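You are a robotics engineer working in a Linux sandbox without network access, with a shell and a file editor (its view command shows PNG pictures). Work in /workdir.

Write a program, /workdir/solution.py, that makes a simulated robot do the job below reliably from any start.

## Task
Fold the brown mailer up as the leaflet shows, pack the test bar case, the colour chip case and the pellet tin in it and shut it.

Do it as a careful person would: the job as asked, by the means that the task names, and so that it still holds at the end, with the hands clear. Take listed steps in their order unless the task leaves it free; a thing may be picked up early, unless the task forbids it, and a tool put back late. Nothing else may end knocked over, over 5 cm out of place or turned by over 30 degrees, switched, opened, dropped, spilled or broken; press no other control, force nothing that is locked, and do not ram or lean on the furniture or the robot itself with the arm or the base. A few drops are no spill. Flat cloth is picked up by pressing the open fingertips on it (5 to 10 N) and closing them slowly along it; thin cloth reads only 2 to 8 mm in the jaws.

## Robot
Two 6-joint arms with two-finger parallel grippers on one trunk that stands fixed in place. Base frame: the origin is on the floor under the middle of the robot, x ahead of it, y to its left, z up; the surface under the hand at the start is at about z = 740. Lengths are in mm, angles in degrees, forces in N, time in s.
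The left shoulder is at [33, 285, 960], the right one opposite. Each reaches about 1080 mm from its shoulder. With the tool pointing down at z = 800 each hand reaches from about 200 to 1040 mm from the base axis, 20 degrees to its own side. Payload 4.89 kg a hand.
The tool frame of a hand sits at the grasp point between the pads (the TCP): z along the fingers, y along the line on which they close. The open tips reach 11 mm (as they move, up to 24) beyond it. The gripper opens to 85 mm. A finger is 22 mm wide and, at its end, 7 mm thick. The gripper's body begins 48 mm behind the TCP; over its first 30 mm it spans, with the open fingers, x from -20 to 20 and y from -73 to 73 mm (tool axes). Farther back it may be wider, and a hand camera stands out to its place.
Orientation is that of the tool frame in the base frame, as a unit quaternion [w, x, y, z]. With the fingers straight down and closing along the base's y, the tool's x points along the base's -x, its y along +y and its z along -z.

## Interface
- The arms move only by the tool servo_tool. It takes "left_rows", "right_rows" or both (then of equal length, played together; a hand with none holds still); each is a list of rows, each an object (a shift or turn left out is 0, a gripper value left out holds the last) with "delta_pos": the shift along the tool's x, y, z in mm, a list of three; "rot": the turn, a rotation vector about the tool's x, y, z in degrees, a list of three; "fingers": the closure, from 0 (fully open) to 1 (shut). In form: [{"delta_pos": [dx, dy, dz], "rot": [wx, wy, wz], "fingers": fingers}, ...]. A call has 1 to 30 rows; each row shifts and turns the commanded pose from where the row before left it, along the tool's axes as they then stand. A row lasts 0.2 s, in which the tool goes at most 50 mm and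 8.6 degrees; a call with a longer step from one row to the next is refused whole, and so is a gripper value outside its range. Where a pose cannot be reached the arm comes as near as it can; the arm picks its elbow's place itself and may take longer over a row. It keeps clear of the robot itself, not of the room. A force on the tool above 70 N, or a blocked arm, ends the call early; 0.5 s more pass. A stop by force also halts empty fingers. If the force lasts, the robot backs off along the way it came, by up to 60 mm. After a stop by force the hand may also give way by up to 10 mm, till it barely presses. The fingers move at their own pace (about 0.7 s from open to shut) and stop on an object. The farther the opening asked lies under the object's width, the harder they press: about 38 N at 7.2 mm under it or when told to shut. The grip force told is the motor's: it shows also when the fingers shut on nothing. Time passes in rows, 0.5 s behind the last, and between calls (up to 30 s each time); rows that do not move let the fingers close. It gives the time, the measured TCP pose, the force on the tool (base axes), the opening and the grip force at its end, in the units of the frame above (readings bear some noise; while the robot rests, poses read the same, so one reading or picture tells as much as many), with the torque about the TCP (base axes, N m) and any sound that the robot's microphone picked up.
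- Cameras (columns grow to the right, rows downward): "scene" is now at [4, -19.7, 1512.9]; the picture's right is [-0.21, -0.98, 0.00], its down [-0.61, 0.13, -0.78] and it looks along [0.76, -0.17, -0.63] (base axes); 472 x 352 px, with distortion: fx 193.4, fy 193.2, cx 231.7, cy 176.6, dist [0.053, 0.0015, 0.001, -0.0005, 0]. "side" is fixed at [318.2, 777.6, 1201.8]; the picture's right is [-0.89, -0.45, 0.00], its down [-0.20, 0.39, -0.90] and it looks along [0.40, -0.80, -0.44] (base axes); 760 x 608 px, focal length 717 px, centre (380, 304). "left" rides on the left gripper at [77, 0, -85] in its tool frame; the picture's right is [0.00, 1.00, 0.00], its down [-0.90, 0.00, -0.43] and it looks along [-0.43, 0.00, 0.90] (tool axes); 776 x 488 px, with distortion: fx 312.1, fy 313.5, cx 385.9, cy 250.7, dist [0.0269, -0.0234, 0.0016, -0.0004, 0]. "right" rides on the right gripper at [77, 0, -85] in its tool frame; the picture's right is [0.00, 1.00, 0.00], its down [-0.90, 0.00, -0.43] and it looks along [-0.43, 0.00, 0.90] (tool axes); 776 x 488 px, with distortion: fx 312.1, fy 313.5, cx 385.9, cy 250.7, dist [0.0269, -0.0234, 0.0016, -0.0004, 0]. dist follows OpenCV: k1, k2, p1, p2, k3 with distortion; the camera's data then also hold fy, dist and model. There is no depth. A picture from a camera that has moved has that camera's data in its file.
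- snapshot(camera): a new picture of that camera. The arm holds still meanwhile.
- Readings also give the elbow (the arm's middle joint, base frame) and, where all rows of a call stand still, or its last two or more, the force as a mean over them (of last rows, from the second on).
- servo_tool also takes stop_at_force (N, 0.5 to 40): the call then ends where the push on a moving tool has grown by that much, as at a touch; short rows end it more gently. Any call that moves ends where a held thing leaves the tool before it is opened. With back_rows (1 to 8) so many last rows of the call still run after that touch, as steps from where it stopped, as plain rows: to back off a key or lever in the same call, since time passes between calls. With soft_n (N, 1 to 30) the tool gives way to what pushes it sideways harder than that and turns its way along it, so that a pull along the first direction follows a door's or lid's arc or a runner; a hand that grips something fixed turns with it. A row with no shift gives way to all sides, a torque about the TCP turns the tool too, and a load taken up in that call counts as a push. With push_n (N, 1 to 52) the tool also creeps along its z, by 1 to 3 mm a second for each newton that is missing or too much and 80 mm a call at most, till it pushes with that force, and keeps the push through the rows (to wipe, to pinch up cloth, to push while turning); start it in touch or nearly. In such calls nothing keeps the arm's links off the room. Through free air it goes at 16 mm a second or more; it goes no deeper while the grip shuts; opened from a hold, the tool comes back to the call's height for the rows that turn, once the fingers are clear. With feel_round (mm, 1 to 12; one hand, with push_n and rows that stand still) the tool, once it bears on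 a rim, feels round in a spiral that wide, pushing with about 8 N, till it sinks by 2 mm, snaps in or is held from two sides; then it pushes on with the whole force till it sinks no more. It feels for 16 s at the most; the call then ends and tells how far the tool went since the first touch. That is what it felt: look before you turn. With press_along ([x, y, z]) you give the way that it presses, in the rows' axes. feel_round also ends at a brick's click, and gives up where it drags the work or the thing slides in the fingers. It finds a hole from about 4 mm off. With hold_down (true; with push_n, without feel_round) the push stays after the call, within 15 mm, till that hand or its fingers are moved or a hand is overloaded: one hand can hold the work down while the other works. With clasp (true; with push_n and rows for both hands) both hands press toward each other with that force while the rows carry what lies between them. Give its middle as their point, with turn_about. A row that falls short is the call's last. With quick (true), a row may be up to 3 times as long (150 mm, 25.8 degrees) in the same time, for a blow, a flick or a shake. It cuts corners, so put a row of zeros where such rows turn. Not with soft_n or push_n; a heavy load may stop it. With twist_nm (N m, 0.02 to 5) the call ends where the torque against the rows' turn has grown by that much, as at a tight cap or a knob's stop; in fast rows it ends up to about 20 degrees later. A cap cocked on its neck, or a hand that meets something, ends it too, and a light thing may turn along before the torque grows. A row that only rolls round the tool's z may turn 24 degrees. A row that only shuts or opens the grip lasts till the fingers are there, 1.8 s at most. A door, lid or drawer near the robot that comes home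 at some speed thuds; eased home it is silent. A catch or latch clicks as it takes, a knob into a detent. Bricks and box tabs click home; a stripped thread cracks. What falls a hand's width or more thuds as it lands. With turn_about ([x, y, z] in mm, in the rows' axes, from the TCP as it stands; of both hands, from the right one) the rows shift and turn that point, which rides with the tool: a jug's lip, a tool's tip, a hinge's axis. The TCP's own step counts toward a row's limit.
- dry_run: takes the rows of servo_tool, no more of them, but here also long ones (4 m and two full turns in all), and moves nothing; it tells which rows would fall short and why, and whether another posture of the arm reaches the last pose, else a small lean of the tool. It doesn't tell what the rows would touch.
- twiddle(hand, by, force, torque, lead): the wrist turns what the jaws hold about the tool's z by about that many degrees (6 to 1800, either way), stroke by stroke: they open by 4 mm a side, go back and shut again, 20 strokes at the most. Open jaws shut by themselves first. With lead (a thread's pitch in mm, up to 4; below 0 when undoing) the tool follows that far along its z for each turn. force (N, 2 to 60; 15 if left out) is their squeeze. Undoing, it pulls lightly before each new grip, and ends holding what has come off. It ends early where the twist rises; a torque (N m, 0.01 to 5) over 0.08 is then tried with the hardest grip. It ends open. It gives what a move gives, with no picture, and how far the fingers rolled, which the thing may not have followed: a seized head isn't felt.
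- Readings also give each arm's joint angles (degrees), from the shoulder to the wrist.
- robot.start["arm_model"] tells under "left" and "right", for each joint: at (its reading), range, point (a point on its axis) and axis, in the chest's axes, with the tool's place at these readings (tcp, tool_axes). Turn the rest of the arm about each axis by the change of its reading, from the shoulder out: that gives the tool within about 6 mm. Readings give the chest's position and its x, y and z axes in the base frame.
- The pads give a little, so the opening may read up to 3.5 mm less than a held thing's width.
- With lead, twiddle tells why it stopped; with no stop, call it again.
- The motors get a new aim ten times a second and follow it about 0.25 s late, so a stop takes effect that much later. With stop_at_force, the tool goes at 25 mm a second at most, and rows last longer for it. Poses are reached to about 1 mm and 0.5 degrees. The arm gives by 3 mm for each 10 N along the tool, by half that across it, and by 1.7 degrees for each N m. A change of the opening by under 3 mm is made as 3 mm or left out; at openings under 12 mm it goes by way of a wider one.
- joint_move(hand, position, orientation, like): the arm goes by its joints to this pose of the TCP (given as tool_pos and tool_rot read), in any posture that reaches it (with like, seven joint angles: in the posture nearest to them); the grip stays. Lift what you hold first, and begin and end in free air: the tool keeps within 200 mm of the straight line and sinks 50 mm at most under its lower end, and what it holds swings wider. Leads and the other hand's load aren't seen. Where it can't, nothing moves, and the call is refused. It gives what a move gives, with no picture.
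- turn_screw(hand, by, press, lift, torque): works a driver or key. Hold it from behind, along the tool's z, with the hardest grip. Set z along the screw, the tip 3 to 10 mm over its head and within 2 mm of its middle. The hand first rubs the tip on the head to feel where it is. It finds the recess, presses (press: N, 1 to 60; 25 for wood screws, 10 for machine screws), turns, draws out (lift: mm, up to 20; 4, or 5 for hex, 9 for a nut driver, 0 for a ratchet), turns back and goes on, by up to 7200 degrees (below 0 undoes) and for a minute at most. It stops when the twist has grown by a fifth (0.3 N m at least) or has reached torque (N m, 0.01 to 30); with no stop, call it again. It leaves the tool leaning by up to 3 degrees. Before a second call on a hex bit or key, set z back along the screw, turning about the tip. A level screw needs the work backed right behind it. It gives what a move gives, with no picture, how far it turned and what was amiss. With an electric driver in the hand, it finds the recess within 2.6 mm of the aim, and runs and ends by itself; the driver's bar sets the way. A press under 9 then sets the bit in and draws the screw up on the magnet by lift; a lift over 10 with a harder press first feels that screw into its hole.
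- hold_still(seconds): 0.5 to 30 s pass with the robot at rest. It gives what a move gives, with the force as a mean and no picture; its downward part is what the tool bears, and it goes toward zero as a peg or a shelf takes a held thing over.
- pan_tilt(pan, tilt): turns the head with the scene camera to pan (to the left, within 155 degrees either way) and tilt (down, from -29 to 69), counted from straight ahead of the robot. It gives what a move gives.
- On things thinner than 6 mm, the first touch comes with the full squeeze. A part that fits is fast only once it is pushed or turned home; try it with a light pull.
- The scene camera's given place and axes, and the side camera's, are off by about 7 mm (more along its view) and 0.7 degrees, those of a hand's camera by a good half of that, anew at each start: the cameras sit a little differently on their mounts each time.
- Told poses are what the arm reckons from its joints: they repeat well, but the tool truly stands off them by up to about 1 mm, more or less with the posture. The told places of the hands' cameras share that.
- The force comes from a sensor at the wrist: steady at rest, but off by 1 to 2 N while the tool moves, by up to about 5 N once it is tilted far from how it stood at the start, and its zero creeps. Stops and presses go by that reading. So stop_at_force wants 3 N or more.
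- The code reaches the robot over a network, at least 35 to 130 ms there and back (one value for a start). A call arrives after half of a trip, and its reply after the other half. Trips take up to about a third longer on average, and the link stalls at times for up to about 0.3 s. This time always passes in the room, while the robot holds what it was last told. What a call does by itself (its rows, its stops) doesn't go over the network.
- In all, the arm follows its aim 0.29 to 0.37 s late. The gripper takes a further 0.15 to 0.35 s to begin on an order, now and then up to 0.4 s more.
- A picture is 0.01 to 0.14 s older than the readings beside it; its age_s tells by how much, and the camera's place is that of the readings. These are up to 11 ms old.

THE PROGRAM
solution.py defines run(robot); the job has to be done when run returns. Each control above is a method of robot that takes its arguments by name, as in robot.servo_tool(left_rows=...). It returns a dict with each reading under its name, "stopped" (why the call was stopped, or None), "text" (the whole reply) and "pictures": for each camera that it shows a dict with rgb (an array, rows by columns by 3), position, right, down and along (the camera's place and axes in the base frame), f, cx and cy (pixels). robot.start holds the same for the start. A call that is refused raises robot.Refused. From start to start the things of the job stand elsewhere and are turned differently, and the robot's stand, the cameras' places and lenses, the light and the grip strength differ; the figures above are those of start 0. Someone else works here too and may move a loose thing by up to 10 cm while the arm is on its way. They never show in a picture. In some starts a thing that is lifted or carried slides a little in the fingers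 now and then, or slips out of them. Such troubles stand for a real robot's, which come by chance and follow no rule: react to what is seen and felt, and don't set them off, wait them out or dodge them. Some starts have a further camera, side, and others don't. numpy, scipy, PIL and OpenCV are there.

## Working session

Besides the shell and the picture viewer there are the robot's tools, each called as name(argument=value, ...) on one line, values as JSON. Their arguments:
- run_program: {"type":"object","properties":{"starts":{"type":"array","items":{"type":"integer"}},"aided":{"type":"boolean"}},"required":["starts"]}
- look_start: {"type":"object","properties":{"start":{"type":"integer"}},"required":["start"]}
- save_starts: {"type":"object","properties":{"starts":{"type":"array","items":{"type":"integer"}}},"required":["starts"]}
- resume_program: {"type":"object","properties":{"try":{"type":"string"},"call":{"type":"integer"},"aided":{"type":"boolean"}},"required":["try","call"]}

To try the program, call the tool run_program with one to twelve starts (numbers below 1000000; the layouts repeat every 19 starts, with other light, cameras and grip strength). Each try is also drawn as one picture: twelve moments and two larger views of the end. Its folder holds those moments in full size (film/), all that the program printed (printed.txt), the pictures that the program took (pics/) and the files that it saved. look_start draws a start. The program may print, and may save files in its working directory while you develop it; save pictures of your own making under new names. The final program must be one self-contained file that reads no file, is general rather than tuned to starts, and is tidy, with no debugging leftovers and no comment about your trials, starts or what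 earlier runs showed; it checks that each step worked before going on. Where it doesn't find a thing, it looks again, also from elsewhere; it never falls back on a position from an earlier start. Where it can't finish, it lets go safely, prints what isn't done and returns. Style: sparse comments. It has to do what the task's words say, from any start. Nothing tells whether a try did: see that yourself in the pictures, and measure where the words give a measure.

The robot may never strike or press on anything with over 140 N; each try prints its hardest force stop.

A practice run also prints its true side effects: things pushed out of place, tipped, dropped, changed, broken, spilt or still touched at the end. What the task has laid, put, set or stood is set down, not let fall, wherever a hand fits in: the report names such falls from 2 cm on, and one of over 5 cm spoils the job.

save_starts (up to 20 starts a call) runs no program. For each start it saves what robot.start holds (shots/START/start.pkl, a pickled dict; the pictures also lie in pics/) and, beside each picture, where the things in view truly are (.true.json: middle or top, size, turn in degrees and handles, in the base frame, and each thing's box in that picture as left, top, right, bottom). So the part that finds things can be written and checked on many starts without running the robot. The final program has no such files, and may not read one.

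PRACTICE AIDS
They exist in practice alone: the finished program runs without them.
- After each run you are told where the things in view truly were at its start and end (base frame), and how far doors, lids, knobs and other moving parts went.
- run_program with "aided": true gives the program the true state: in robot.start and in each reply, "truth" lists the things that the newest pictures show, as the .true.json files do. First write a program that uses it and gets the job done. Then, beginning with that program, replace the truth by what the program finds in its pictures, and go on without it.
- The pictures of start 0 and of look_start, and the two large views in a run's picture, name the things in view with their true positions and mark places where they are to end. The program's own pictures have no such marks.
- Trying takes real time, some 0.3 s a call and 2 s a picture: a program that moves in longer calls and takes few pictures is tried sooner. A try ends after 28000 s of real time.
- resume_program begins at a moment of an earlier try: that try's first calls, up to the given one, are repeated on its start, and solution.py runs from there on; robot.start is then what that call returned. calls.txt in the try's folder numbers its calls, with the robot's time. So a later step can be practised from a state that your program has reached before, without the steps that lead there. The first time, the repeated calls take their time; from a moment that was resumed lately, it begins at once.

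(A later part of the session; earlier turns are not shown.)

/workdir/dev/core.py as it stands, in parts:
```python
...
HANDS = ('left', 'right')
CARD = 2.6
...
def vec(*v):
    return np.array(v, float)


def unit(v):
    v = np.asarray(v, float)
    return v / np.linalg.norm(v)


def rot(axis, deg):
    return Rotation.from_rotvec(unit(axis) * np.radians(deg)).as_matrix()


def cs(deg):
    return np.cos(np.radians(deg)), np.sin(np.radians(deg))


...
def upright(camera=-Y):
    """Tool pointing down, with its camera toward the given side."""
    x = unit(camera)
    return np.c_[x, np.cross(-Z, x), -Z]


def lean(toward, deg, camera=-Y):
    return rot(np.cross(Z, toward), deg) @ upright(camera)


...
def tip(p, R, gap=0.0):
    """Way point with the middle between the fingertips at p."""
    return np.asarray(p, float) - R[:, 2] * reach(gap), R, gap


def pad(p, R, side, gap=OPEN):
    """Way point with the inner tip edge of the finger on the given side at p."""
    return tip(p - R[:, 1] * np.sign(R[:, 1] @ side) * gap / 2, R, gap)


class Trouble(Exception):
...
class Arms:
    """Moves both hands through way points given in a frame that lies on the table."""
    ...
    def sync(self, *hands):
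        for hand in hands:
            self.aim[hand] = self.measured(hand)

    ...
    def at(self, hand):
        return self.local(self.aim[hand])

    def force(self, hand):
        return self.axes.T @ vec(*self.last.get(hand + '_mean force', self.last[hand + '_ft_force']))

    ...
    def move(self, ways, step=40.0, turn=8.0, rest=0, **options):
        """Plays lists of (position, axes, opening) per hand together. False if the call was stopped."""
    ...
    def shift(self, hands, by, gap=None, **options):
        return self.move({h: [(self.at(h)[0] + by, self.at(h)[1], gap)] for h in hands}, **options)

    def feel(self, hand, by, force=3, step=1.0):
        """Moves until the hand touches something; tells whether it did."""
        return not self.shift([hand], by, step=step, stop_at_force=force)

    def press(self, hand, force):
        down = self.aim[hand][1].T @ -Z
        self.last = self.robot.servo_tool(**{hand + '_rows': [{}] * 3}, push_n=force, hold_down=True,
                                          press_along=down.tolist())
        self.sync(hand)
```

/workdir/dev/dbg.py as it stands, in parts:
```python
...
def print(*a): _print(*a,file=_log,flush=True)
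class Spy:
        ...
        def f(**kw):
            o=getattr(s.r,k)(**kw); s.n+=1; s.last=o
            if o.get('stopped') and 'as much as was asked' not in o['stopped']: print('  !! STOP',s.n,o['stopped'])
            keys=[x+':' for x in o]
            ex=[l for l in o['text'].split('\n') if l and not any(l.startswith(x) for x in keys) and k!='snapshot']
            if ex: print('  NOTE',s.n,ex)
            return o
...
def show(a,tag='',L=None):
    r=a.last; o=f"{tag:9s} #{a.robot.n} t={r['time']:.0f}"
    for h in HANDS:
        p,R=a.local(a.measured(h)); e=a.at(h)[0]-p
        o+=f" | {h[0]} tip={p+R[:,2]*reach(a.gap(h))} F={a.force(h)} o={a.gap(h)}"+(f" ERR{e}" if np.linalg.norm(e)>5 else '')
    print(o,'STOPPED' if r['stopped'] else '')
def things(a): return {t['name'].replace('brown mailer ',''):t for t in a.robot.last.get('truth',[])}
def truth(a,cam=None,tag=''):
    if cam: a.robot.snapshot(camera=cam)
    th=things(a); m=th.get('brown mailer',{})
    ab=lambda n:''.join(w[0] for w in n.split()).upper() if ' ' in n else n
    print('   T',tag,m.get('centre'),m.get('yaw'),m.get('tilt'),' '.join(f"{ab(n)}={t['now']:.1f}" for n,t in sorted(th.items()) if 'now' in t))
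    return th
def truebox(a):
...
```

resume_program(try="015_start3", call=23, aided=true)

```text
start 3: the program ran to its end; ended at 194 s after 20 calls; force stops 0; side effects: parcel left inner is still touched; picture: runs/017_start3/film.png
truly, at the start (base frame, mm): brown mailer middle [554.0, -22.0, 741.0], turned -89.0 degrees; test bar case middle [461.0, 320.0, 749.0], turned 12.0 degrees; brown mailer inside top [558.0, -22.0, 743.0], turned -89.0 degrees; colour chip case middle [763.0, 309.0, 748.0], turned -124.0 degrees; pellet tin middle [725.0, -374.0, 749.0], turned 35.0 degrees; brown mailer right inner wall middle [557.0, -221.0, 741.0], turned to 0.0 degrees (shut 90.0, open 0.0); brown mailer right wall top middle [557.0, -187.0, 741.0], turned to 0.0 degrees (shut 90.0, open 0.0); brown mailer right back ear middle [643.0, -140.0, 741.0], turned to 0.0 degrees (shut 90.0, open 0.0); brown mailer right outer wall middle [556.0, -152.0, 741.0], turned to -0.0 degrees (shut 90.0, open 0.0); brown mailer right lid wing middle [731.0, -129.0, 741.0], turned to 0.0 degrees (shut 90.0, open 0.0); brown mailer right front ear middle [470.0, -143.0, 741.0], turned to -0.0 degrees (shut 90.0, open 0.0); brown mailer left inner wall middle [551.0, 177.0, 741.0], turned to 0.0 degrees (shut 90.0, open 0.0); brown mailer back wall middle [642.0, -20.0, 741.0], turned to -0.0 degrees (shut 90.0, open 0.0); brown mailer left wall top middle [552.0, 143.0, 741.0], turned to 0.0 degrees (shut 90.0, open 0.0); brown mailer lid middle [729.0, -19.0, 741.0], turned to -0.0 degrees (shut 90.0, open 0.0); brown mailer front wall middle [467.0, -23.0, 741.0], turned to 0.0 degrees (shut 90.0, open 0.0)
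truly, at the end (base frame, mm): brown mailer middle [560.0, -19.0, 741.0], turned -84.0 degrees; test bar case middle [461.0, 320.0, 749.0], turned 12.0 degrees; brown mailer inside top [564.0, -18.0, 743.0], turned -84.0 degrees; colour chip case middle [763.0, 309.0, 748.0], turned -124.0 degrees; pellet tin middle [725.0, -374.0, 749.0], turned 35.0 degrees; brown mailer left inner wall middle [538.0, 179.0, 741.0], turned to 0.5 degrees (shut 90.0, open 0.0); brown mailer left wall top middle [542.0, 145.0, 741.0], turned to -0.5 degrees (shut 90.0, open 0.0); brown mailer left outer wall middle [546.0, 111.0, 741.0], turned to -0.0 degrees (shut 90.0, open 0.0); brown mailer left back ear middle [607.0, 107.0, 771.0], turned to -1.3 degrees (shut 90.0, open 0.0); brown mailer right lid wing middle [619.0, -123.0, 857.0], turned to 0.0 degrees (shut 90.0, open 0.0); brown mailer left front ear middle [461.0, 91.0, 742.0], turned to 0.5 degrees (shut 90.0, open 0.0); brown mailer left lid wing middle [595.0, 96.0, 857.0], turned to 0.0 degrees (shut 90.0, open 0.0); brown mailer lid middle [607.0, -14.0, 856.0], turned to 25.2 degrees (shut 90.0, open 0.0); brown mailer tuck flap middle [581.0, -16.0, 935.0], turned to 1.5 degrees (shut 90.0, open 0.0); brown mailer right back ear middle [633.0, -131.0, 771.0], turned to -1.3 degrees (shut 90.0, open 0.0); brown mailer back wall middle [620.0, -12.0, 773.0], turned to 82.7 degrees (shut 90.0, open 0.0)
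truly, parts that move: brown mailer right inner wall turns from 90 (shut) to 0 (open) degrees: 0 at the start, 0 to 0 on the way, 0 at the end; brown mailer right wall top turns from 90 (shut) to 0 (open) degrees: 0 at the start, 0 to 0 on the way, 0 at the end; brown mailer right back ear turns from 90 (shut) to 0 (open) degrees: 0 at the start, -1.3 to 0 on the way, -1.3 at the end; brown mailer right outer wall turns from 90 (shut) to 0 (open) degrees: -0 at the start, -0 to 0.3 on the way, 0.3 at the end; brown mailer right lid wing turns from 90 (shut) to 0 (open) degrees: 0 at the start, 0 to 0 on the way, 0 at the end; brown mailer right front ear turns from 90 (shut) to 0 (open) degrees: -0 at the start, -0 to 0.2 on the way, 0.2 at the end; brown mailer left inner wall turns from 90 (shut) to 0 (open) degrees: 0 at the start, 0 to 0.6 on the way, 0.5 at the end; brown mailer back wall turns from 90 (shut) to 0 (open) degrees: -0 at the start, -0 to 113.5 on the way, 82.7 at the end
```

```bash
cd /workdir && ./L | sed -E 's/ (LBE|LFE|LIW|LLW|LOW|LWT|RLW|RBE|RFE|ROW|RIW|RWT|FW)=[-0-9.]+//g; s/\| l tip[^|]*//' | cut -c1-170
```

```text
/workdir/runs/017_start3
   frame [560. -19. 740.] -84.0
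   T  [560.0, -19.0, 741.0] -84.0 0 BW=52.4 lid=0.8 TF=0.3
above     #2 t=63 | r tip=[ 66.2 222.2  92.2] F=[-2.6 -0.1  3. ] o=0.0 
press     #4 t=67 | r tip=[ 66.4 221.7  92.7] F=[-2.4 -0.1  3. ] o=0.0 
top110    #5 t=72 | r tip=[ 66.8 -13.6 179.1] F=[-2.6 -0.2  2.8] o=0.0 
   T  [560.0, -19.0, 742.0] -84.0 0 BW=111.6 lid=5.6 TF=0.3
free      #6 t=76 | r tip=[ 66.5 212.  105.2] F=[-0.5  0.9  4.4] o=0.0 
   T  [560.0, -19.0, 743.0] -84.0 1 BW=45.1 lid=-0.3 TF=0.3
top110    #7 t=81 | r tip=[ 66.4 -13.7 178.6] F=[-2.5  0.   3.1] o=0.0 
   T  [560.0, -19.0, 742.0] -84.0 0 BW=111.7 lid=5.4 TF=0.3
waited    #8 t=101 | r tip=[ 66.3 -13.7 178.6] F=[-2.5  0.3  3.2] o=0.0 
   T  [560.0, -19.0, 741.0] -84.0 0 BW=111.7 lid=5.4 TF=0.3
free      #9 t=106 | r tip=[ 66.7 211.6 104.7] F=[-2.7 -1.   3.1] o=0.0 
   T  [560.0, -19.0, 742.0] -84.0 0 BW=59.9 lid=1.1 TF=0.3
top130    #10 t=111 | r tip=[ 66.3 -72.3 146.9] F=[-2.6 -0.6  3.6] o=0.0 
   T  [560.0, -19.0, 742.0] -84.0 0 lid=5.9 TF=0.3
free      #11 t=116 | r tip=[ 66.6 190.  129.6] F=[-2.7 -0.7  3.2] o=0.0 
   T  [560.0, -19.0, 742.0] -84.0 0 BW=66.7 lid=1.2 TF=0.3
top150    #12 t=123 | r tip=[  66.9 -115.3   91.1] F=[-3.1  0.3  4.5] o=0.0 
   T  [560.0, -19.0, 742.0] -84.0 0 lid=24.1 TF=2.5
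free      #13 t=129 | r tip=[ 66.5 178.1 140.6] F=[-2.6 -0.9  3.1] o=0.0 
   T  [560.0, -19.0, 742.0] -84.0 0 BW=76.8 lid=9.6 TF=1.5
top165    #14 t=134 | r tip=[  66.9 -133.2   41.4] F=[-2.6 -0.8  4.6] o=0.0 
   T  [560.0, -19.0, 742.0] -84.0 0 lid=44.2 TF=2.8
free      #15 t=141 | r tip=[ 66.6 164.6 150.4] F=[-2.7 -0.5  3.2] o=0.0 
   T  [560.0, -19.0, 741.0] -84.0 0 BW=81.0 lid=20.6 TF=1.5
top165    #16 t=146 | r tip=[  66.6 -132.9   41.9] F=[-2.5 -0.2  4.3] o=0.0 
   T  [560.0, -19.0, 742.0] -84.0 0 lid=45.4 TF=2.0
waited    #17 t=167 | r tip=[  66.5 -132.8   41.9] F=[-2.4 -0.8  4.3] o=0.0 
   T  [560.0, -19.0, 741.0] -84.0 0 lid=45.4 TF=2.0
free      #18 t=173 | r tip=[ 66.1 164.5 150.2] F=[-2.6 -0.4  3.2] o=0.0 
   T  [560.0, -19.0, 741.0] -84.0 0 BW=82.7 lid=25.2 TF=1.5
   T  [560.0, -19.0, 741.0] -84.0 0 BW=82.7 lid=25.2 TF=1.5
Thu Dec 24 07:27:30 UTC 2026
```

```bash
cd /workdir
python3 - <<'E'
import re
s=open('dev/core.py').read()
s=s[:s.index('    def press(')]+'''    def press(self, hand, force, drag=(0, 0, 0)):
        """Bears down and keeps doing so; drag leans the fingertip against a push to come."""
        R = self.aim[hand][1]
        rows = [{}] * 6 + [{'delta_pos': (R.T @ self.axes @ vec(*drag) / 2).tolist()}] * 2 + [{}] * 2
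        self.last = self.robot.servo_tool(**{hand + '_rows': rows}, push_n=force, hold_down=True,
                                          press_along=(R.T @ -Z).tolist())
        self.sync(hand)
'''
open('dev/core.py','w').write(s)
E
cat > dev/e7.py <<'E'

def run(robot):
    a=Arms(Spy(robot)); truebox(a); truth(a)
    RL=lean(unit((-1,.6,0)),25,-X); R8=lean(-Y,6,X); U=40
    a.move({'left':[tip((-70,38,60),RL)],'right':[pad(vec(U,-128,60),R8,-Y)]},rest=1); a.sync(*HANDS); show(a,'above')
    a.move({'left':[tip((-70,38,14),RL)],'right':[pad(vec(U,-128,6),R8,-Y)]})
    a.feel('left',-20*Z,4,2); a.press('left',48,-3*Y); show(a,'press')
    a.feel('right',-10*Z); z0=(a.at('right')[0]-pad(vec(0,0,0),R8,-Y)[0])[2]; print(z0)
    def up(an,r,R=R8,off=0):
        c,s=cs(an); return pad(vec(U,-56.5-r*c-off*s,z0+.3+r*s-off*c),R,-Y)
    r=60
    a.move({'right':[up(0,69),up(0,r)]},step=2,rest=2); show(a,'edge'); truth(a)
    for i in range(3):
        miss=13+a.force('right')[1]
        if abs(miss)<1.5: break
        r-=miss/3.5; a.move({'right':[up(0,r)]},step=2,rest=2); show(a,'edge'); print(r)
    a.move({'right':[up(x,r-x*.02) for x in range(3,41,3)]},rest=2); show(a,'lift'); truth(a)
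    a.move({'right':[up(x,r+(39-x)*.15) for x in range(36,14,-3)]+[up(15,66),up(15,75)]},rest=2); show(a,'rel'); truth(a)
    if things(a)['front wall']['now']<8: return
    R=lean(-Y,35,X)
    a.move({'right':[up(5,75,R),up(7,54,R)]},step=8,rest=2); show(a,'under'); truth(a)
    now=10
    for top,wait in ((60,0),(90,0),(120,0),(135,0),(150,0),(160,0),(160,10),(170,0),(175,10)):
        a.move({'right':[up(x,52,R,2) for x in range(now,top+1,5)]},rest=2); show(a,f'top{top}'); truth(a)
        if wait: a.last=a.robot.hold_still(seconds=wait); show(a,'waited')
        now=max(5,int(top*.4/5)*5)
        a.move({'right':[up(x,52,R,2) for x in range(top,now-1,-5)]},rest=2); show(a,'free'); truth(a)
    a.robot.hold_still(seconds=20); truth(a,'side')
E
./B dbg e7
```

```text
(no output)
```

run_program(starts=[3], aided=true)

```text
start 3: the program ran to its end; ended at 26 s after 11 calls; force stops 0; side effects: parcel is still touched; picture: runs/018_start3/film.png
truly, at the start (base frame, mm): brown mailer middle [554.0, -22.0, 741.0], turned -89.0 degrees; test bar case middle [461.0, 320.0, 749.0], turned 12.0 degrees; brown mailer inside top [558.0, -22.0, 743.0], turned -89.0 degrees; colour chip case middle [763.0, 309.0, 748.0], turned -124.0 degrees; pellet tin middle [725.0, -374.0, 749.0], turned 35.0 degrees; brown mailer right inner wall middle [557.0, -221.0, 741.0], turned to 0.0 degrees (shut 90.0, open 0.0); brown mailer right wall top middle [557.0, -187.0, 741.0], turned to 0.0 degrees (shut 90.0, open 0.0); brown mailer right back ear middle [643.0, -140.0, 741.0], turned to 0.0 degrees (shut 90.0, open 0.0); brown mailer right outer wall middle [556.0, -152.0, 741.0], turned to -0.0 degrees (shut 90.0, open 0.0); brown mailer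 right lid wing middle [731.0, -129.0, 741.0], turned to 0.0 degrees (shut 90.0, open 0.0); brown mailer right front ear middle [470.0, -143.0, 741.0], turned to -0.0 degrees (shut 90.0, open 0.0); brown mailer left inner wall middle [551.0, 177.0, 741.0], turned to 0.0 degrees (shut 90.0, open 0.0); brown mailer back wall middle [642.0, -20.0, 741.0], turned to -0.0 degrees (shut 90.0, open 0.0); brown mailer left wall top middle [552.0, 143.0, 741.0], turned to 0.0 degrees (shut 90.0, open 0.0); brown mailer lid middle [729.0, -19.0, 741.0], turned to -0.0 degrees (shut 90.0, open 0.0); brown mailer front wall middle [467.0, -23.0, 741.0], turned to 0.0 degrees (shut 90.0, open 0.0)
truly, at the end (base frame, mm): brown mailer middle [557.0, -23.0, 741.0], turned -88.0 degrees; test bar case middle [461.0, 320.0, 749.0], turned 12.0 degrees; brown mailer inside top [561.0, -23.0, 743.0], turned -88.0 degrees; colour chip case middle [763.0, 309.0, 748.0], turned -124.0 degrees; pellet tin middle [725.0, -374.0, 749.0], turned 35.0 degrees; brown mailer front wall middle [470.0, -26.0, 742.0], turned to -0.0 degrees (shut 90.0, open 0.0); brown mailer left back ear middle [639.0, 101.0, 742.0], turned to 0.1 degrees (shut 90.0, open 0.0); brown mailer left outer wall middle [552.0, 107.0, 742.0], turned to 0.2 degrees (shut 90.0, open 0.0); brown mailer right front ear middle [476.0, -146.0, 742.0], turned to -0.0 degrees (shut 90.0, open 0.0); brown mailer back wall middle [645.0, -19.0, 742.0], turned to 0.1 degrees (shut 90.0, open 0.0); brown mailer left wall top middle [551.0, 142.0, 742.0], turned to -0.0 degrees (shut 90.0, open 0.0); brown mailer left inner wall middle [549.0, 176.0, 742.0], turned to -0.0 degrees (shut 90.0, open 0.0); brown mailer right outer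 wall middle [563.0, -153.0, 742.0], turned to 0.2 degrees (shut 90.0, open 0.0); brown mailer left front ear middle [466.0, 94.0, 741.0], turned to 0.0 degrees (shut 90.0, open 0.0); brown mailer left lid wing middle [728.0, 94.0, 742.0], turned to 0.0 degrees (shut 90.0, open 0.0); brown mailer lid middle [732.0, -16.0, 742.0], turned to -0.1 degrees (shut 90.0, open 0.0)
truly, parts that move: brown mailer right inner wall turns from 90 (shut) to 0 (open) degrees: 0 at the start, 0 to 0 on the way, 0 at the end; brown mailer right wall top turns from 90 (shut) to 0 (open) degrees: 0 at the start, 0 to 0 on the way, -0 at the end; brown mailer right back ear turns from 90 (shut) to 0 (open) degrees: 0 at the start, 0 to 0 on the way, 0 at the end; brown mailer right outer wall turns from 90 (shut) to 0 (open) degrees: -0 at the start, -0 to 0.2 on the way, 0.2 at the end; brown mailer right lid wing turns from 90 (shut) to 0 (open) degrees: 0 at the start, 0 to 0 on the way, 0 at the end; brown mailer right front ear turns from 90 (shut) to 0 (open) degrees: -0 at the start, -0 to -0 on the way, -0 at the end; brown mailer left inner wall turns from 90 (shut) to 0 (open) degrees: 0 at the start, 0 to 0 on the way, -0 at the end; brown mailer back wall turns from 90 (shut) to 0 (open) degrees: -0 at the start, -0 to 0.1 on the way, 0.1 at the end
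```

```bash
cd /workdir && ./L | sed -E 's/ (LBE|LIW|LLW|LWT|lid|RLW|TF|RBE|RIW|RWT|BW)=[-0-9.]+//g; 10,$s/\| l tip[^|]*//' | cut -c1-170
```

```text
/workdir/runs/018_start3
   frame [554. -22. 740.] -89.0
   T  [554.0, -22.0, 741.0] -89.0 0 FW=0.0 RFE=-0.0 ROW=-0.0
above     #1 t=3 | l tip=[-70.   38.2  59.6] F=[-0.9  1.1  0.4] o=0.0 | r tip=[ 40.7 -86.   64.6] F=[ 0.5 -0.1  0.5] o=85.3 
press     #4 t=9 | l tip=[-70.1  38.1   5.8] F=[-1.1 -2.7 46.8] o=0.0 | r tip=[ 39.5 -86.3  10.5] F=[ 0.4 -0.4  0.1] o=85.3 
1.1377846237981721
edge      #6 t=14 | l tip=[-70.1  38.1   5.8] F=[-0.9 -1.1 47.4] o=0.0 | r tip=[ 39.6 -75.6   5.3] F=[-0.1 -3.4  0.4] o=85.3 
   T  [554.0, -22.0, 741.0] -89.0 0 FW=0.0 LFE=0.0 LOW=0.1 RFE=-0.0 ROW=-0.0
edge      #7 t=16 | l tip=[-70.1  38.4   5.7] F=[-0.8 -0.6 47.1] o=0.0 | r tip=[ 40.3 -74.5   5.3] F=[ 2.1 -8.1  0.6] o=85.3 
57.26258182098447
edge      #8 t=17 | r tip=[ 40.8 -73.8   5. ] F=[  4.  -11.    1.6] o=85.7 
55.85392937833312
edge      #9 t=18 | r tip=[ 40.8 -73.5   5. ] F=[  4.6 -10.4   1.7] o=85.7 
55.29306286183814
lift      #10 t=23 | r tip=[ 39.8 -56.5  39.1] F=[ 0.2 -0.9 -0.3] o=85.3 
   T  [557.0, -23.0, 741.0] -88.0 0 FW=-0.0 LFE=0.0 LOW=0.2 RFE=-0.0 ROW=0.2
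rel       #11 t=26 | r tip=[ 39.3 -86.7  24.3] F=[ 0.4 -0.7  0.3] o=85.3 
   T  [557.0, -23.0, 741.0] -88.0 0 FW=-0.0 LFE=0.0 LOW=0.2 RFE=-0.0 ROW=0.2
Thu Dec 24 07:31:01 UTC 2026
```

```bash
cd /workdir && python3 - <<'E'
s=open('dev/e7.py').read()
s=s.replace("RL=lean(unit((-1,.6,0)),25,-X); R8=lean(-Y,6,X); U=40","RL=lean(-X,33,-X); R8=lean(-Y,6,X); U=25")
s=s.replace("(-70,38,","(15,36,").replace("48,-3*Y","50,-3*Y")
s=s.replace("miss=13+","miss=15+")
s=s.replace("""    a.move({'right':[up(x,r-x*.02) for x in range(3,41,3)]},rest=2); show(a,'lift'); truth(a)
""","""    for lo,hi in ((2,10),(12,20),(22,40)):
        a.move({'right':[up(x,r-x*.02) for x in range(lo,hi+1,2)]},rest=2); show(a,'lift'); truth(a)
""").replace("    R=lean(-Y,35,X)\n","    R=lean(-Y,35,X); U=50\n")
open('dev/e7.py','w').write(s)
E
./B dbg e7
```

```text
(no output)
```

run_program(starts=[3], aided=true)

```text
start 3: the program ran to its end; ended at 162 s after 36 calls; force stops 0; side effects: parcel is still touched; picture: runs/019_start3/film.png
truly, at the start (base frame, mm): brown mailer middle [554.0, -22.0, 741.0], turned -89.0 degrees; test bar case middle [461.0, 320.0, 749.0], turned 12.0 degrees; brown mailer inside top [558.0, -22.0, 743.0], turned -89.0 degrees; colour chip case middle [763.0, 309.0, 748.0], turned -124.0 degrees; pellet tin middle [725.0, -374.0, 749.0], turned 35.0 degrees; brown mailer right inner wall middle [557.0, -221.0, 741.0], turned to 0.0 degrees (shut 90.0, open 0.0); brown mailer right wall top middle [557.0, -187.0, 741.0], turned to 0.0 degrees (shut 90.0, open 0.0); brown mailer right back ear middle [643.0, -140.0, 741.0], turned to 0.0 degrees (shut 90.0, open 0.0); brown mailer right outer wall middle [556.0, -152.0,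 741.0], turned to -0.0 degrees (shut 90.0, open 0.0); brown mailer right lid wing middle [731.0, -129.0, 741.0], turned to 0.0 degrees (shut 90.0, open 0.0); brown mailer right front ear middle [470.0, -143.0, 741.0], turned to -0.0 degrees (shut 90.0, open 0.0); brown mailer left inner wall middle [551.0, 177.0, 741.0], turned to 0.0 degrees (shut 90.0, open 0.0); brown mailer back wall middle [642.0, -20.0, 741.0], turned to -0.0 degrees (shut 90.0, open 0.0); brown mailer left wall top middle [552.0, 143.0, 741.0], turned to 0.0 degrees (shut 90.0, open 0.0); brown mailer lid middle [729.0, -19.0, 741.0], turned to -0.0 degrees (shut 90.0, open 0.0); brown mailer front wall middle [467.0, -23.0, 741.0], turned to 0.0 degrees (shut 90.0, open 0.0)
truly, at the end (base frame, mm): brown mailer middle [557.0, -23.0, 741.0], turned -89.0 degrees; test bar case middle [461.0, 320.0, 749.0], turned 12.0 degrees; brown mailer inside top [561.0, -23.0, 743.0], turned -89.0 degrees; colour chip case middle [763.0, 309.0, 748.0], turned -124.0 degrees; pellet tin middle [725.0, -374.0, 749.0], turned 35.0 degrees; brown mailer back wall middle [645.0, -20.0, 741.0], turned to 0.1 degrees (shut 90.0, open 0.0); brown mailer front wall middle [504.0, -24.0, 773.0], turned to 96.5 degrees (shut 90.0, open 0.0); brown mailer right front ear middle [489.0, -137.0, 773.0], turned to -44.6 degrees (shut 90.0, open 0.0); brown mailer right outer wall middle [560.0, -153.0, 742.0], turned to 0.1 degrees (shut 90.0, open 0.0); brown mailer right back ear middle [646.0, -140.0, 742.0], turned to 0.1 degrees (shut 90.0, open 0.0); brown mailer left back ear middle [640.0, 100.0, 742.0], turned to 0.1 degrees (shut 90.0, open 0.0); brown mailer left outer wall middle [553.0, 107.0, 742.0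], turned to 0.1 degrees (shut 90.0, open 0.0); brown mailer lid middle [731.0, -18.0, 742.0], turned to -0.0 degrees (shut 90.0, open 0.0); brown mailer right wall top middle [561.0, -187.0, 742.0], turned to -0.0 degrees (shut 90.0, open 0.0); brown mailer left front ear middle [483.0, 88.0, 773.0], turned to -44.6 degrees (shut 90.0, open 0.0); brown mailer left wall top middle [552.0, 142.0, 742.0], turned to -0.0 degrees (shut 90.0, open 0.0)
truly, parts that move: brown mailer right inner wall turns from 90 (shut) to 0 (open) degrees: 0 at the start, 0 to 0 on the way, -0 at the end; brown mailer right wall top turns from 90 (shut) to 0 (open) degrees: 0 at the start, 0 to 0 on the way, -0 at the end; brown mailer right back ear turns from 90 (shut) to 0 (open) degrees: 0 at the start, 0 to 0.1 on the way, 0.1 at the end; brown mailer right outer wall turns from 90 (shut) to 0 (open) degrees: -0 at the start, -0 to 0.1 on the way, 0.1 at the end; brown mailer right lid wing turns from 90 (shut) to 0 (open) degrees: 0 at the start, 0 to 0 on the way, 0 at the end; brown mailer right front ear turns from 90 (shut) to 0 (open) degrees: -0 at the start, -78.1 to -0 on the way, -44.6 at the end; brown mailer left inner wall turns from 90 (shut) to 0 (open) degrees: 0 at the start, 0 to 0 on the way, 0 at the end; brown mailer back wall turns from 90 (shut) to 0 (open) degrees: -0 at the start, -0 to 0.1 on the way, 0.1 at the end
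```

```bash
cd /workdir && ./L | sed -E 's/ (LBE|LIW|LLW|LWT|lid|RLW|TF|RBE|RIW|RWT|BW)=[-0-9.]+//g; 10,$s/\| l tip[^|]*//' | cut -c1-170
```

```text
/workdir/runs/019_start3
   frame [554. -22. 740.] -89.0
   T  [554.0, -22.0, 741.0] -89.0 0 FW=0.0 RFE=-0.0 ROW=-0.0
above     #1 t=3 | l tip=[14.8 35.9 59.8] F=[-1.3  0.9 -0.6] o=0.0 | r tip=[ 25.6 -86.   64.4] F=[ 0.9 -0.   0.3] o=85.3 
press     #4 t=9 | l tip=[14.8 36.5  7.8] F=[-4.6 -3.4 49.4] o=0.0 | r tip=[ 25.1 -86.4  11.2] F=[ 0.4 -0.3  0.1] o=85.3 
1.4377846237982403
edge      #6 t=14 | l tip=[14.8 36.5  7.7] F=[-4.4 -3.  50.1] o=0.0 | r tip=[ 24.6 -75.5   5.7] F=[-2.  -4.2  0.5] o=85.3 
   T  [554.0, -22.0, 741.0] -89.0 0 FW=0.2 LFE=0.0 LOW=0.0 RFE=0.0 ROW=0.0
edge      #7 t=15 | l tip=[14.9 36.5  7.7] F=[-4.4 -2.5 49.7] o=0.0 | r tip=[ 24.6 -75.2   5.4] F=[ -0.2 -11.6   1.1] o=85.7 
56.90376851789527
edge      #8 t=17 | r tip=[ 24.7 -75.1   5.4] F=[ -0.1 -12.2   1.8] o=85.7 
55.923462369416406
edge      #9 t=18 | r tip=[ 24.8 -75.    5.3] F=[ -0.2 -14.6   2.4] o=85.7 ERR[0.2 5.4 1.2] 
55.120481003109155
lift      #10 t=20 | r tip=[ 25.1 -74.1  13.6] F=[ -0.3 -14.2  -0.8] o=85.7 ERR[-0.1  5.7  2.4] 
   T  [555.0, -22.0, 741.0] -89.0 0 FW=7.7 LFE=0.0 LOW=0.0 RFE=0.0 ROW=0.0
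lift      #11 t=22 | r tip=[ 25.4 -71.4  23.1] F=[ -0.8 -16.2  -0.4] o=85.7 ERR[-0.4  5.6  2.1] 
   T  [555.0, -22.0, 741.0] -89.0 0 FW=16.6 LFE=0.0 LOW=0.0 RFE=0.0 ROW=0.0
lift      #12 t=26 | r tip=[ 25.8 -61.7  41.6] F=[  2.6 -16.8   6.4] o=85.7 ERR[-0.7  5.6 -0.2] 
   T  [556.0, -22.0, 741.0] -89.0 0 FW=36.2 LFE=0.0 LOW=0.0 RFE=0.0 ROW=0.0
rel       #13 t=30 | r tip=[ 25.  -86.3  24.3] F=[ 0.3 -0.4 -0.1] o=85.3 
   T  [556.0, -22.0, 741.0] -89.0 0 FW=14.8 LFE=0.0 LOW=0.0 RFE=0.0 ROW=0.0
under     #14 t=32 | r tip=[ 50.1 -75.1  31.9] F=[-0.4 -1.1  0.1] o=85.3 
   T  [556.0, -22.0, 741.0] -89.0 0 FW=14.8 LFE=0.0 LOW=0.0 RFE=0.0 ROW=0.0
top60     #15 t=36 | r tip=[ 50.1 -49.6  69.1] F=[-1.2 -4.7 -3. ] o=85.3 
   T  [556.0, -22.0, 741.0] -89.0 0 FW=55.7 LFE=0.0 LOW=0.0 RFE=0.0 ROW=0.0
free      #16 t=38 | r tip=[ 49.8 -70.9  41.5] F=[-0.5 -1.3  0.1] o=85.3 
   T  [556.0, -22.0, 741.0] -89.0 0 FW=26.2 LFE=-0.0 LOW=0.0 RFE=0.0 ROW=0.0
top90     #17 t=43 | r tip=[ 49.7 -23.8  78.7] F=[-0.2 -5.   1.9] o=85.3 
   T  [556.0, -22.0, 741.0] -89.0 0 FW=85.1 LFE=-0.0 LOW=0.0 RFE=0.0 ROW=0.0
free      #18 t=46 | r tip=[ 50.1 -65.2  53.3] F=[-0.4 -0.9  0.3] o=85.3 
   T  [556.0, -22.0, 741.0] -89.0 0 FW=42.5 LFE=-0.0 LOW=0.0 RFE=0.0 ROW=0.0
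top120    #19 t=51 | r tip=[49.8  2.4 73. ] F=[-0.4 -3.9  2.1] o=85.3 
   T  [556.0, -22.0, 741.0] -89.0 0 FW=115.3 LFE=-0.0 LOW=0.0 RFE=0.0 ROW=0.0
free      #20 t=55 | r tip=[ 50.  -59.2  60.4] F=[-0.4 -1.   0.2] o=85.3 
   T  [556.0, -22.0, 741.0] -89.0 0 FW=59.2 LFE=-0.0 LOW=0.0 RFE=0.0 ROW=0.1
top135    #21 t=60 | r tip=[50.2 13.  65.4] F=[-0.9 -3.4  3.1] o=85.7 
   T  [556.0, -22.0, 741.0] -89.0 0 FW=130.5 LFE=-0.0 LOW=0.0 RFE=0.0 ROW=0.1
free      #22 t=65 | r tip=[ 50.1 -56.2  63.8] F=[-0.2 -1.3  0.2] o=85.3 
   T  [556.0, -22.0, 741.0] -89.0 0 FW=68.7 LFE=-0.0 LOW=0.1 RFE=0.0 ROW=0.1
top150    #23 t=70 | r tip=[50.  19.7 56. ] F=[  1.2 -10.7   7.8] o=86.1 
   T  [556.0, -23.0, 741.0] -89.0 0 FW=142.7 LFE=-16.3 LOW=0.0 RFE=-16.3 ROW=0.0
free      #24 t=75 | r tip=[ 49.6 -49.1  69.1] F=[-0.5 -1.   0.2] o=85.3 
   T  [556.0, -23.0, 741.0] -89.0 0 FW=77.5 LFE=-3.9 LOW=0.0 RFE=-3.9 ROW=0.0
top160    #25 t=81 | r tip=[49.7 21.2 49.3] F=[  1.6 -16.3  12.6] o=86.7 ERR[ 0.3  4.6 -3.1] 
   T  [556.0, -23.0, 741.0] -89.0 0 FW=148.7 LFE=-32.7 LOW=0.0 RFE=-32.7 ROW=0.0
free      #26 t=86 | r tip=[ 50.4 -49.3  69.4] F=[-0.1 -0.8  0.5] o=85.3 
   T  [556.0, -23.0, 741.0] -89.0 0 FW=83.5 LFE=-16.3 LOW=0.0 RFE=-16.3 ROW=0.0
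top160    #27 t=92 | r tip=[49.9 21.8 48. ] F=[  2.3 -14.7   9.7] o=86.3 
   T  [556.0, -23.0, 741.0] -89.0 0 FW=150.8 LFE=-42.0 LOW=0.0 RFE=-42.0 ROW=0.0
waited    #28 t=102 | r tip=[49.9 24.2 47.6] F=[ 1.5 -8.9  6.7] o=86.1 
free      #29 t=108 | r tip=[ 49.9 -49.2  69. ] F=[-0.3 -0.8  0.4] o=85.3 
   T  [556.0, -23.0, 741.0] -89.0 0 FW=92.1 LFE=-30.6 LOW=0.0 RFE=-30.6 ROW=0.1
top170    #30 t=113 | r tip=[50.1 24.8 40.7] F=[  1.8 -13.6  12.6] o=86.3 ERR[-0.2  3.9 -3.2] 
   T  [556.0, -23.0, 741.0] -89.0 0 FW=160.1 LFE=-74.1 LOW=0.0 RFE=-74.1 ROW=0.1
free      #31 t=119 | r tip=[ 50.1 -45.2  71.3] F=[-0.5 -1.1  0.4] o=85.3 
   T  [556.0, -23.0, 741.0] -89.0 0 FW=93.8 LFE=-36.1 LOW=0.1 RFE=-36.1 ROW=0.1
top175    #32 t=124 | r tip=[49.6 23.6 37.8] F=[  3.2 -17.9  16.7] o=86.1 ERR[ 0.4  5.9 -4.9] 
   T  [556.0, -23.0, 741.0] -89.0 0 FW=161.0 LFE=-77.4 LOW=0.1 RFE=-77.4 ROW=0.1
waited    #33 t=135 | r tip=[49.5 24.1 37.6] F=[  3.  -17.8  16.5] o=86.1 ERR[ 0.5  5.4 -4.7] 
free      #34 t=141 | r tip=[ 50.1 -41.2  73.3] F=[ 0.  -1.  -0.1] o=85.3 
   T  [557.0, -23.0, 741.0] -89.0 0 FW=96.5 LFE=-44.7 LOW=0.1 RFE=-44.7 ROW=0.1
   T  [557.0, -23.0, 741.0] -89.0 0 FW=96.5 LFE=-44.6 LOW=0.1 RFE=-44.6 ROW=0.1
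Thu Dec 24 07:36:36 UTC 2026
```

```bash
cd /workdir
cat > dev/fold.py <<'E'


def hand_of(side):
    return 'right' if side > 0 else 'left'


def span(a, b, step):
    return np.linspace(a, b, int(np.ceil(abs(b - a) / step)) + 1)


def chain(hinge, lengths, angles):
    """End of a row of panels, as (distance out, height), and its slope."""
    slopes = np.cumsum(angles)
    return vec(hinge, CARD / 2) + sum(n * vec(*cs(s)) for n, s in zip(lengths, slopes)), slopes[-1]


class Folder:
    def __init__(self, arms):
        self.arms = arms

    def home(self, side):
        return tip((side * 280, -50, 200), upright(), None or 40)

    def hold(self, side, u, v, R, force=45, drag=(0, 0, 0), via=()):
        arms, hand = self.arms, hand_of(side)
        arms.move({hand: [*via, tip((u, v, 16), R)]})
        if not arms.feel(hand, -20 * Z, 4, 2):
            raise Trouble('the card was not felt under the holding hand')
        arms.press(hand, force, drag)

    def let_go(self, side, height=90):
        hand = hand_of(side)
        self.arms.shift([hand], height * Z, step=20)

    def floor_at(self, hand, p, R, out):
        """Lowers one fingertip onto the table at p; gives its height there."""
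        arms = self.arms
        arms.move({hand: [pad(p + 50 * Z, R, out), pad(p + 6 * Z, R, out)]})
        if not arms.feel(hand, -12 * Z):
            raise Trouble('the table was not felt')
        return (arms.at(hand)[0] - pad(p, R, out)[0])[2] + 0.3

    def preload(self, hand, at, out, force):
        """Pushes on a card's edge until the force is reached; gives the depth that it took."""
        arms = self.arms
        arms.move({hand: [at(-6)]}, step=2, rest=2)
        zero, depth = arms.force(hand), 1.0
        for _ in range(6):
            arms.move({hand: [at(depth)]}, step=2, rest=2)
            missing = force - (arms.force(hand) - zero) @ out
            if missing < 0.15 * force:
                return depth
            depth += min(missing / 3, 3.5)
        raise Trouble('the edge of the card was not felt')

    def back_chain(self, angle, bend=11):
        bend *= min(1, angle / 15)
        return chain(56.5, (63.1, 109.4, 21), (angle, bend, bend * 0.15))

    def peg(self, angle, u=64):
        (v, z), slope = self.back_chain(angle, 8)
        c, s = cs(slope)
        behind = 1.3 + 11 * s
        return pad(vec(u, v + behind * s, z - behind * c - 12 * np.clip((130 - slope) / 40, 0, 1)), lean(X, 55), X)

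    def start_back(self):
        arms = self.arms
        R = lean(unit((-0.5, -1, 0)), 35)
        self.hold(-1, -40, -5, R, 50, via=[tip((-40, -5, 80), R)])
        R = lean(X, 6)
        z0 = self.floor_at('right', vec(90, 250, 0), R, X)

        def at(depth, angle=0):
            (v, z), slope = self.back_chain(angle)
            return pad(vec(82 - depth, v, z - CARD / 2 + z0), rot(X, slope / 2) @ R, X)
        d = self.preload('right', at, X, 4.5)
        show(arms, 'edge')
        arms.move({'right': [at(d + a / 14, a) for a in span(1, 31, 2)]}, step=10, rest=4)
        truth(arms)
        arms.move({'right': [at(d + 1, a) for a in span(28, 16, 3)] + [at(-2, 14), at(-14, 14)]}, step=10)
        truth(arms)
        R = lean(X, 55)
        arms.move({'right': [pad(vec(*p), R, X) for p in ((100, 246, 40), (90, 246, 12), (64, 246, 12))]}, step=15)
        show(arms, 'under')
        arms.move({'right': [self.peg(a) for a in span(10, 105, 5)]}, step=20, rest=5)
        show(arms, 'top'); truth(arms)
        arms.move({'right': [self.peg(a) for a in span(100, 45, 5)] + [self.peg(42, 110), self.peg(42, 170)]})
        self.let_go(-1)
        truth(arms)

    def front_wall(self):
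        arms = self.arms
        R = lean(-X, 33, -X)
        self.hold(-1, 15, 34, R, 50, -3 * Y, via=[tip((0, 0, 90), R), tip((15, 34, 60), R)])
        R = lean(-Y, 6, X)
        arms.move({'right': [pad(vec(200, -128, 150), R, -Y)]})
        z0 = self.floor_at('right', vec(25, -128, 0), R, -Y)

        def at(depth, angle=0, u=25, R=R, behind=0):
            c, s = cs(angle)
            r = 63 - depth
            return pad(vec(u, -56.5 - r * c - behind * s, z0 + r * s - behind * c), R, -Y)
        d = self.preload('right', at, -Y, 15)
        show(arms, 'edge')
        arms.move({'right': [at(d, a) for a in span(2, 36, 2)]}, rest=4)
        truth(arms)
        arms.move({'right': [at(d * a / 36, a) for a in span(33, 18, 3)] + [at(-3, 16), at(-12, 16)]})
        truth(arms)
        R = lean(-Y, 35, X)
        arms.move({'right': [at(-12, 5, 50, R), at(9, 7, 50, R)]}, step=10)
        arms.move({'right': [at(11, a, 50, R, 2) for a in span(10, 152, 6)]})
        arms.last = arms.robot.hold_still(seconds=8)
        show(arms, 'top'); truth(arms)
        arms.move({'right': [at(11, a, 50, R, 2) for a in span(146, 70, 8)] + [at(-20, 70, 50, R, 2)]})
        arms.move({'right': [self.home(1)]})
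        self.let_go(-1)
        truth(arms)

    def finish_back(self):
        arms = self.arms
        R = lean(-X, 25)
        self.hold(-1, -205, 0, R, via=[tip((-205, 0, 110), R)])
        arms.move({'right': [self.peg(35, 170), self.peg(35, 110), self.peg(35)]})
        arms.move({'right': [self.peg(a) for a in span(40, 136, 6)]}, step=20)
        arms.last = arms.robot.hold_still(seconds=8)
        show(arms, 'top'); truth(arms)
        arms.move({'right': [self.peg(a) for a in span(130, 65, 6)] + [self.peg(65, 170)]})
        arms.move({'right': [self.home(1)]})
        self.let_go(-1, 120)
        arms.move({'left': [self.home(-1)]})
        truth(arms)

    def hold_inside(self, side):
        R = lean(side * X, 8, side * X)
        self.hold(side, side * 45, -5, R, 40, via=[tip((side * 200, -30, 140), R), tip((side * 60, -10, 120), R)])

    def leave_inside(self, side):
        self.arms.shift([hand_of(side)], vec(side * 15, -5, 115), step=25)
        self.arms.move({hand_of(side): [self.home(side)]})

    def ear(self, side, end):
        arms, hand, R = self.arms, hand_of(side), lean(side * X, 50)

        def at(angle, out=0, up=0):
            c, s = cs(angle)
            off = 1.3 + 4.5 * abs(s) + 10 * abs(c)
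            return tip((side * (95 + 37 * c + off * s + out), end * (58 - 37 * s + off * c), 15 + up), R)
        arms.move({hand: [at(-35, 60, 60), at(-35, 40), at(-35)]})
        arms.move({hand: [at(a) for a in span(-25, 147, 10)]})
        arms.last = arms.robot.hold_still(seconds=6)
        show(arms, 'ear'); truth(arms)
        arms.move({hand: [at(a) for a in span(135, 85, 12)] + [at(85, 40, 20), at(85, 110, 70)]})
        truth(arms)
E
cat > dev/e9.py <<'E'

def relook(a,cam='side'):
    a.robot.snapshot(camera=cam); truth(a); truebox(a)
def run(robot):
    a=Arms(Spy(robot)); truebox(a); f=Folder(a)
    f.start_back(); relook(a,'scene')
    f.front_wall(); relook(a,'scene')
    f.finish_back(); relook(a); print('CALL',a.robot.n)
    for s in (1,-1):
        f.hold_inside(-s); f.ear(s,-1); f.ear(s,1); a.move({hand_of(s):[f.home(s)]}); f.leave_inside(-s); relook(a); print('CALL',a.robot.n)
E
./B dbg fold e9
cat > LL <<'E'
#!/bin/bash
/workdir/L | sed -E 's/ [A-Za-z]+=-?0\.[0-9]\b//g' | cut -c1-190
E
chmod +x LL
```

```text
(no output)
```

run_program(starts=[3], aided=true)

```text
start 3: the program ran to its end; ended at 237 s after 77 calls; force stops 1, the hardest at 70 N; side effects: none; picture: runs/020_start3/film.png
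truly, at the start (base frame, mm): brown mailer middle [554.0, -22.0, 741.0], turned -89.0 degrees; test bar case middle [461.0, 320.0, 749.0], turned 12.0 degrees; brown mailer inside top [558.0, -22.0, 743.0], turned -89.0 degrees; colour chip case middle [763.0, 309.0, 748.0], turned -124.0 degrees; pellet tin middle [725.0, -374.0, 749.0], turned 35.0 degrees; brown mailer right inner wall middle [557.0, -221.0, 741.0], turned to 0.0 degrees (shut 90.0, open 0.0); brown mailer right wall top middle [557.0, -187.0, 741.0], turned to 0.0 degrees (shut 90.0, open 0.0); brown mailer right back ear middle [643.0, -140.0, 741.0], turned to 0.0 degrees (shut 90.0, open 0.0); brown mailer right outer wall middle [556.0, -152.0, 741.0], turned to -0.0 degrees (shut 90.0, open 0.0); brown mailer right lid wing middle [731.0, -129.0, 741.0], turned to 0.0 degrees (shut 90.0, open 0.0); brown mailer right front ear middle [470.0, -143.0, 741.0], turned to -0.0 degrees (shut 90.0, open 0.0); brown mailer left inner wall middle [551.0, 177.0, 741.0], turned to 0.0 degrees (shut 90.0, open 0.0); brown mailer back wall middle [642.0, -20.0, 741.0], turned to -0.0 degrees (shut 90.0, open 0.0); brown mailer left wall top middle [552.0, 143.0, 741.0], turned to 0.0 degrees (shut 90.0, open 0.0); brown mailer lid middle [729.0, -19.0, 741.0], turned to -0.0 degrees (shut 90.0, open 0.0); brown mailer front wall middle [467.0, -23.0, 741.0], turned to 0.0 degrees (shut 90.0, open 0.0)
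truly, at the end (base frame, mm): brown mailer middle [581.0, -33.0, 741.0], turned -104.0 degrees; test bar case middle [461.0, 320.0, 749.0], turned 12.0 degrees; brown mailer inside top [585.0, -34.0, 743.0], turned -104.0 degrees; colour chip case middle [763.0, 309.0, 748.0], turned -124.0 degrees; pellet tin middle [725.0, -374.0, 749.0], turned 35.0 degrees; brown mailer right lid wing middle [645.0, -163.0, 854.0], turned to -0.0 degrees (shut 90.0, open 0.0); brown mailer right inner wall middle [533.0, -227.0, 742.0], turned to -0.0 degrees (shut 90.0, open 0.0); brown mailer right wall top middle [541.0, -193.0, 742.0], turned to -0.0 degrees (shut 90.0, open 0.0); brown mailer left front ear middle [552.0, 98.0, 771.0], turned to -1.3 degrees (shut 90.0, open 0.0); brown mailer right back ear middle [599.0, -138.0, 778.0], turned to 84.6 degrees (shut 90.0, open 0.0); brown mailer right front ear middle [524.0, -119.0, 774.0], turned to 84.8 degrees (shut 90.0, open 0.0); brown mailer right outer wall middle [550.0, -160.0, 742.0], turned to 0.0 degrees (shut 90.0, open 0.0); brown mailer left inner wall middle [630.0, 160.0, 742.0], turned to 0.4 degrees (shut 90.0, open 0.0); brown mailer left wall top middle [621.0, 127.0, 742.0], turned to -0.4 degrees (shut 90.0, open 0.0); brown mailer left outer wall middle [613.0, 93.0, 742.0], turned to 0.1 degrees (shut 90.0, open 0.0); brown mailer tuck flap middle [696.0, -62.0, 932.0], turned to 1.0 degrees (shut 90.0, open 0.0)
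truly, parts that move: brown mailer right inner wall turns from 90 (shut) to 0 (open) degrees: 0 at the start, 0 to 0 on the way, -0 at the end; brown mailer right wall top turns from 90 (shut) to 0 (open) degrees: 0 at the start, 0 to 0 on the way, -0 at the end; brown mailer right back ear turns from 90 (shut) to 0 (open) degrees: 0 at the start, -1.3 to 144.5 on the way, 84.6 at the end; brown mailer right outer wall turns from 90 (shut) to 0 (open) degrees: -0 at the start, -0 to 0.1 on the way, 0 at the end; brown mailer right lid wing turns from 90 (shut) to 0 (open) degrees: 0 at the start, 0 to 0 on the way, -0 at the end; brown mailer right front ear turns from 90 (shut) to 0 (open) degrees: -0 at the start, -20.8 to 144.8 on the way, 84.8 at the end; brown mailer left inner wall turns from 90 (shut) to 0 (open) degrees: 0 at the start, 0 to 0.8 on the way, 0.4 at the end; brown mailer back wall turns from 90 (shut) to 0 (open) degrees: -0 at the start, -0 to 106.7 on the way, 71.5 at the end
```

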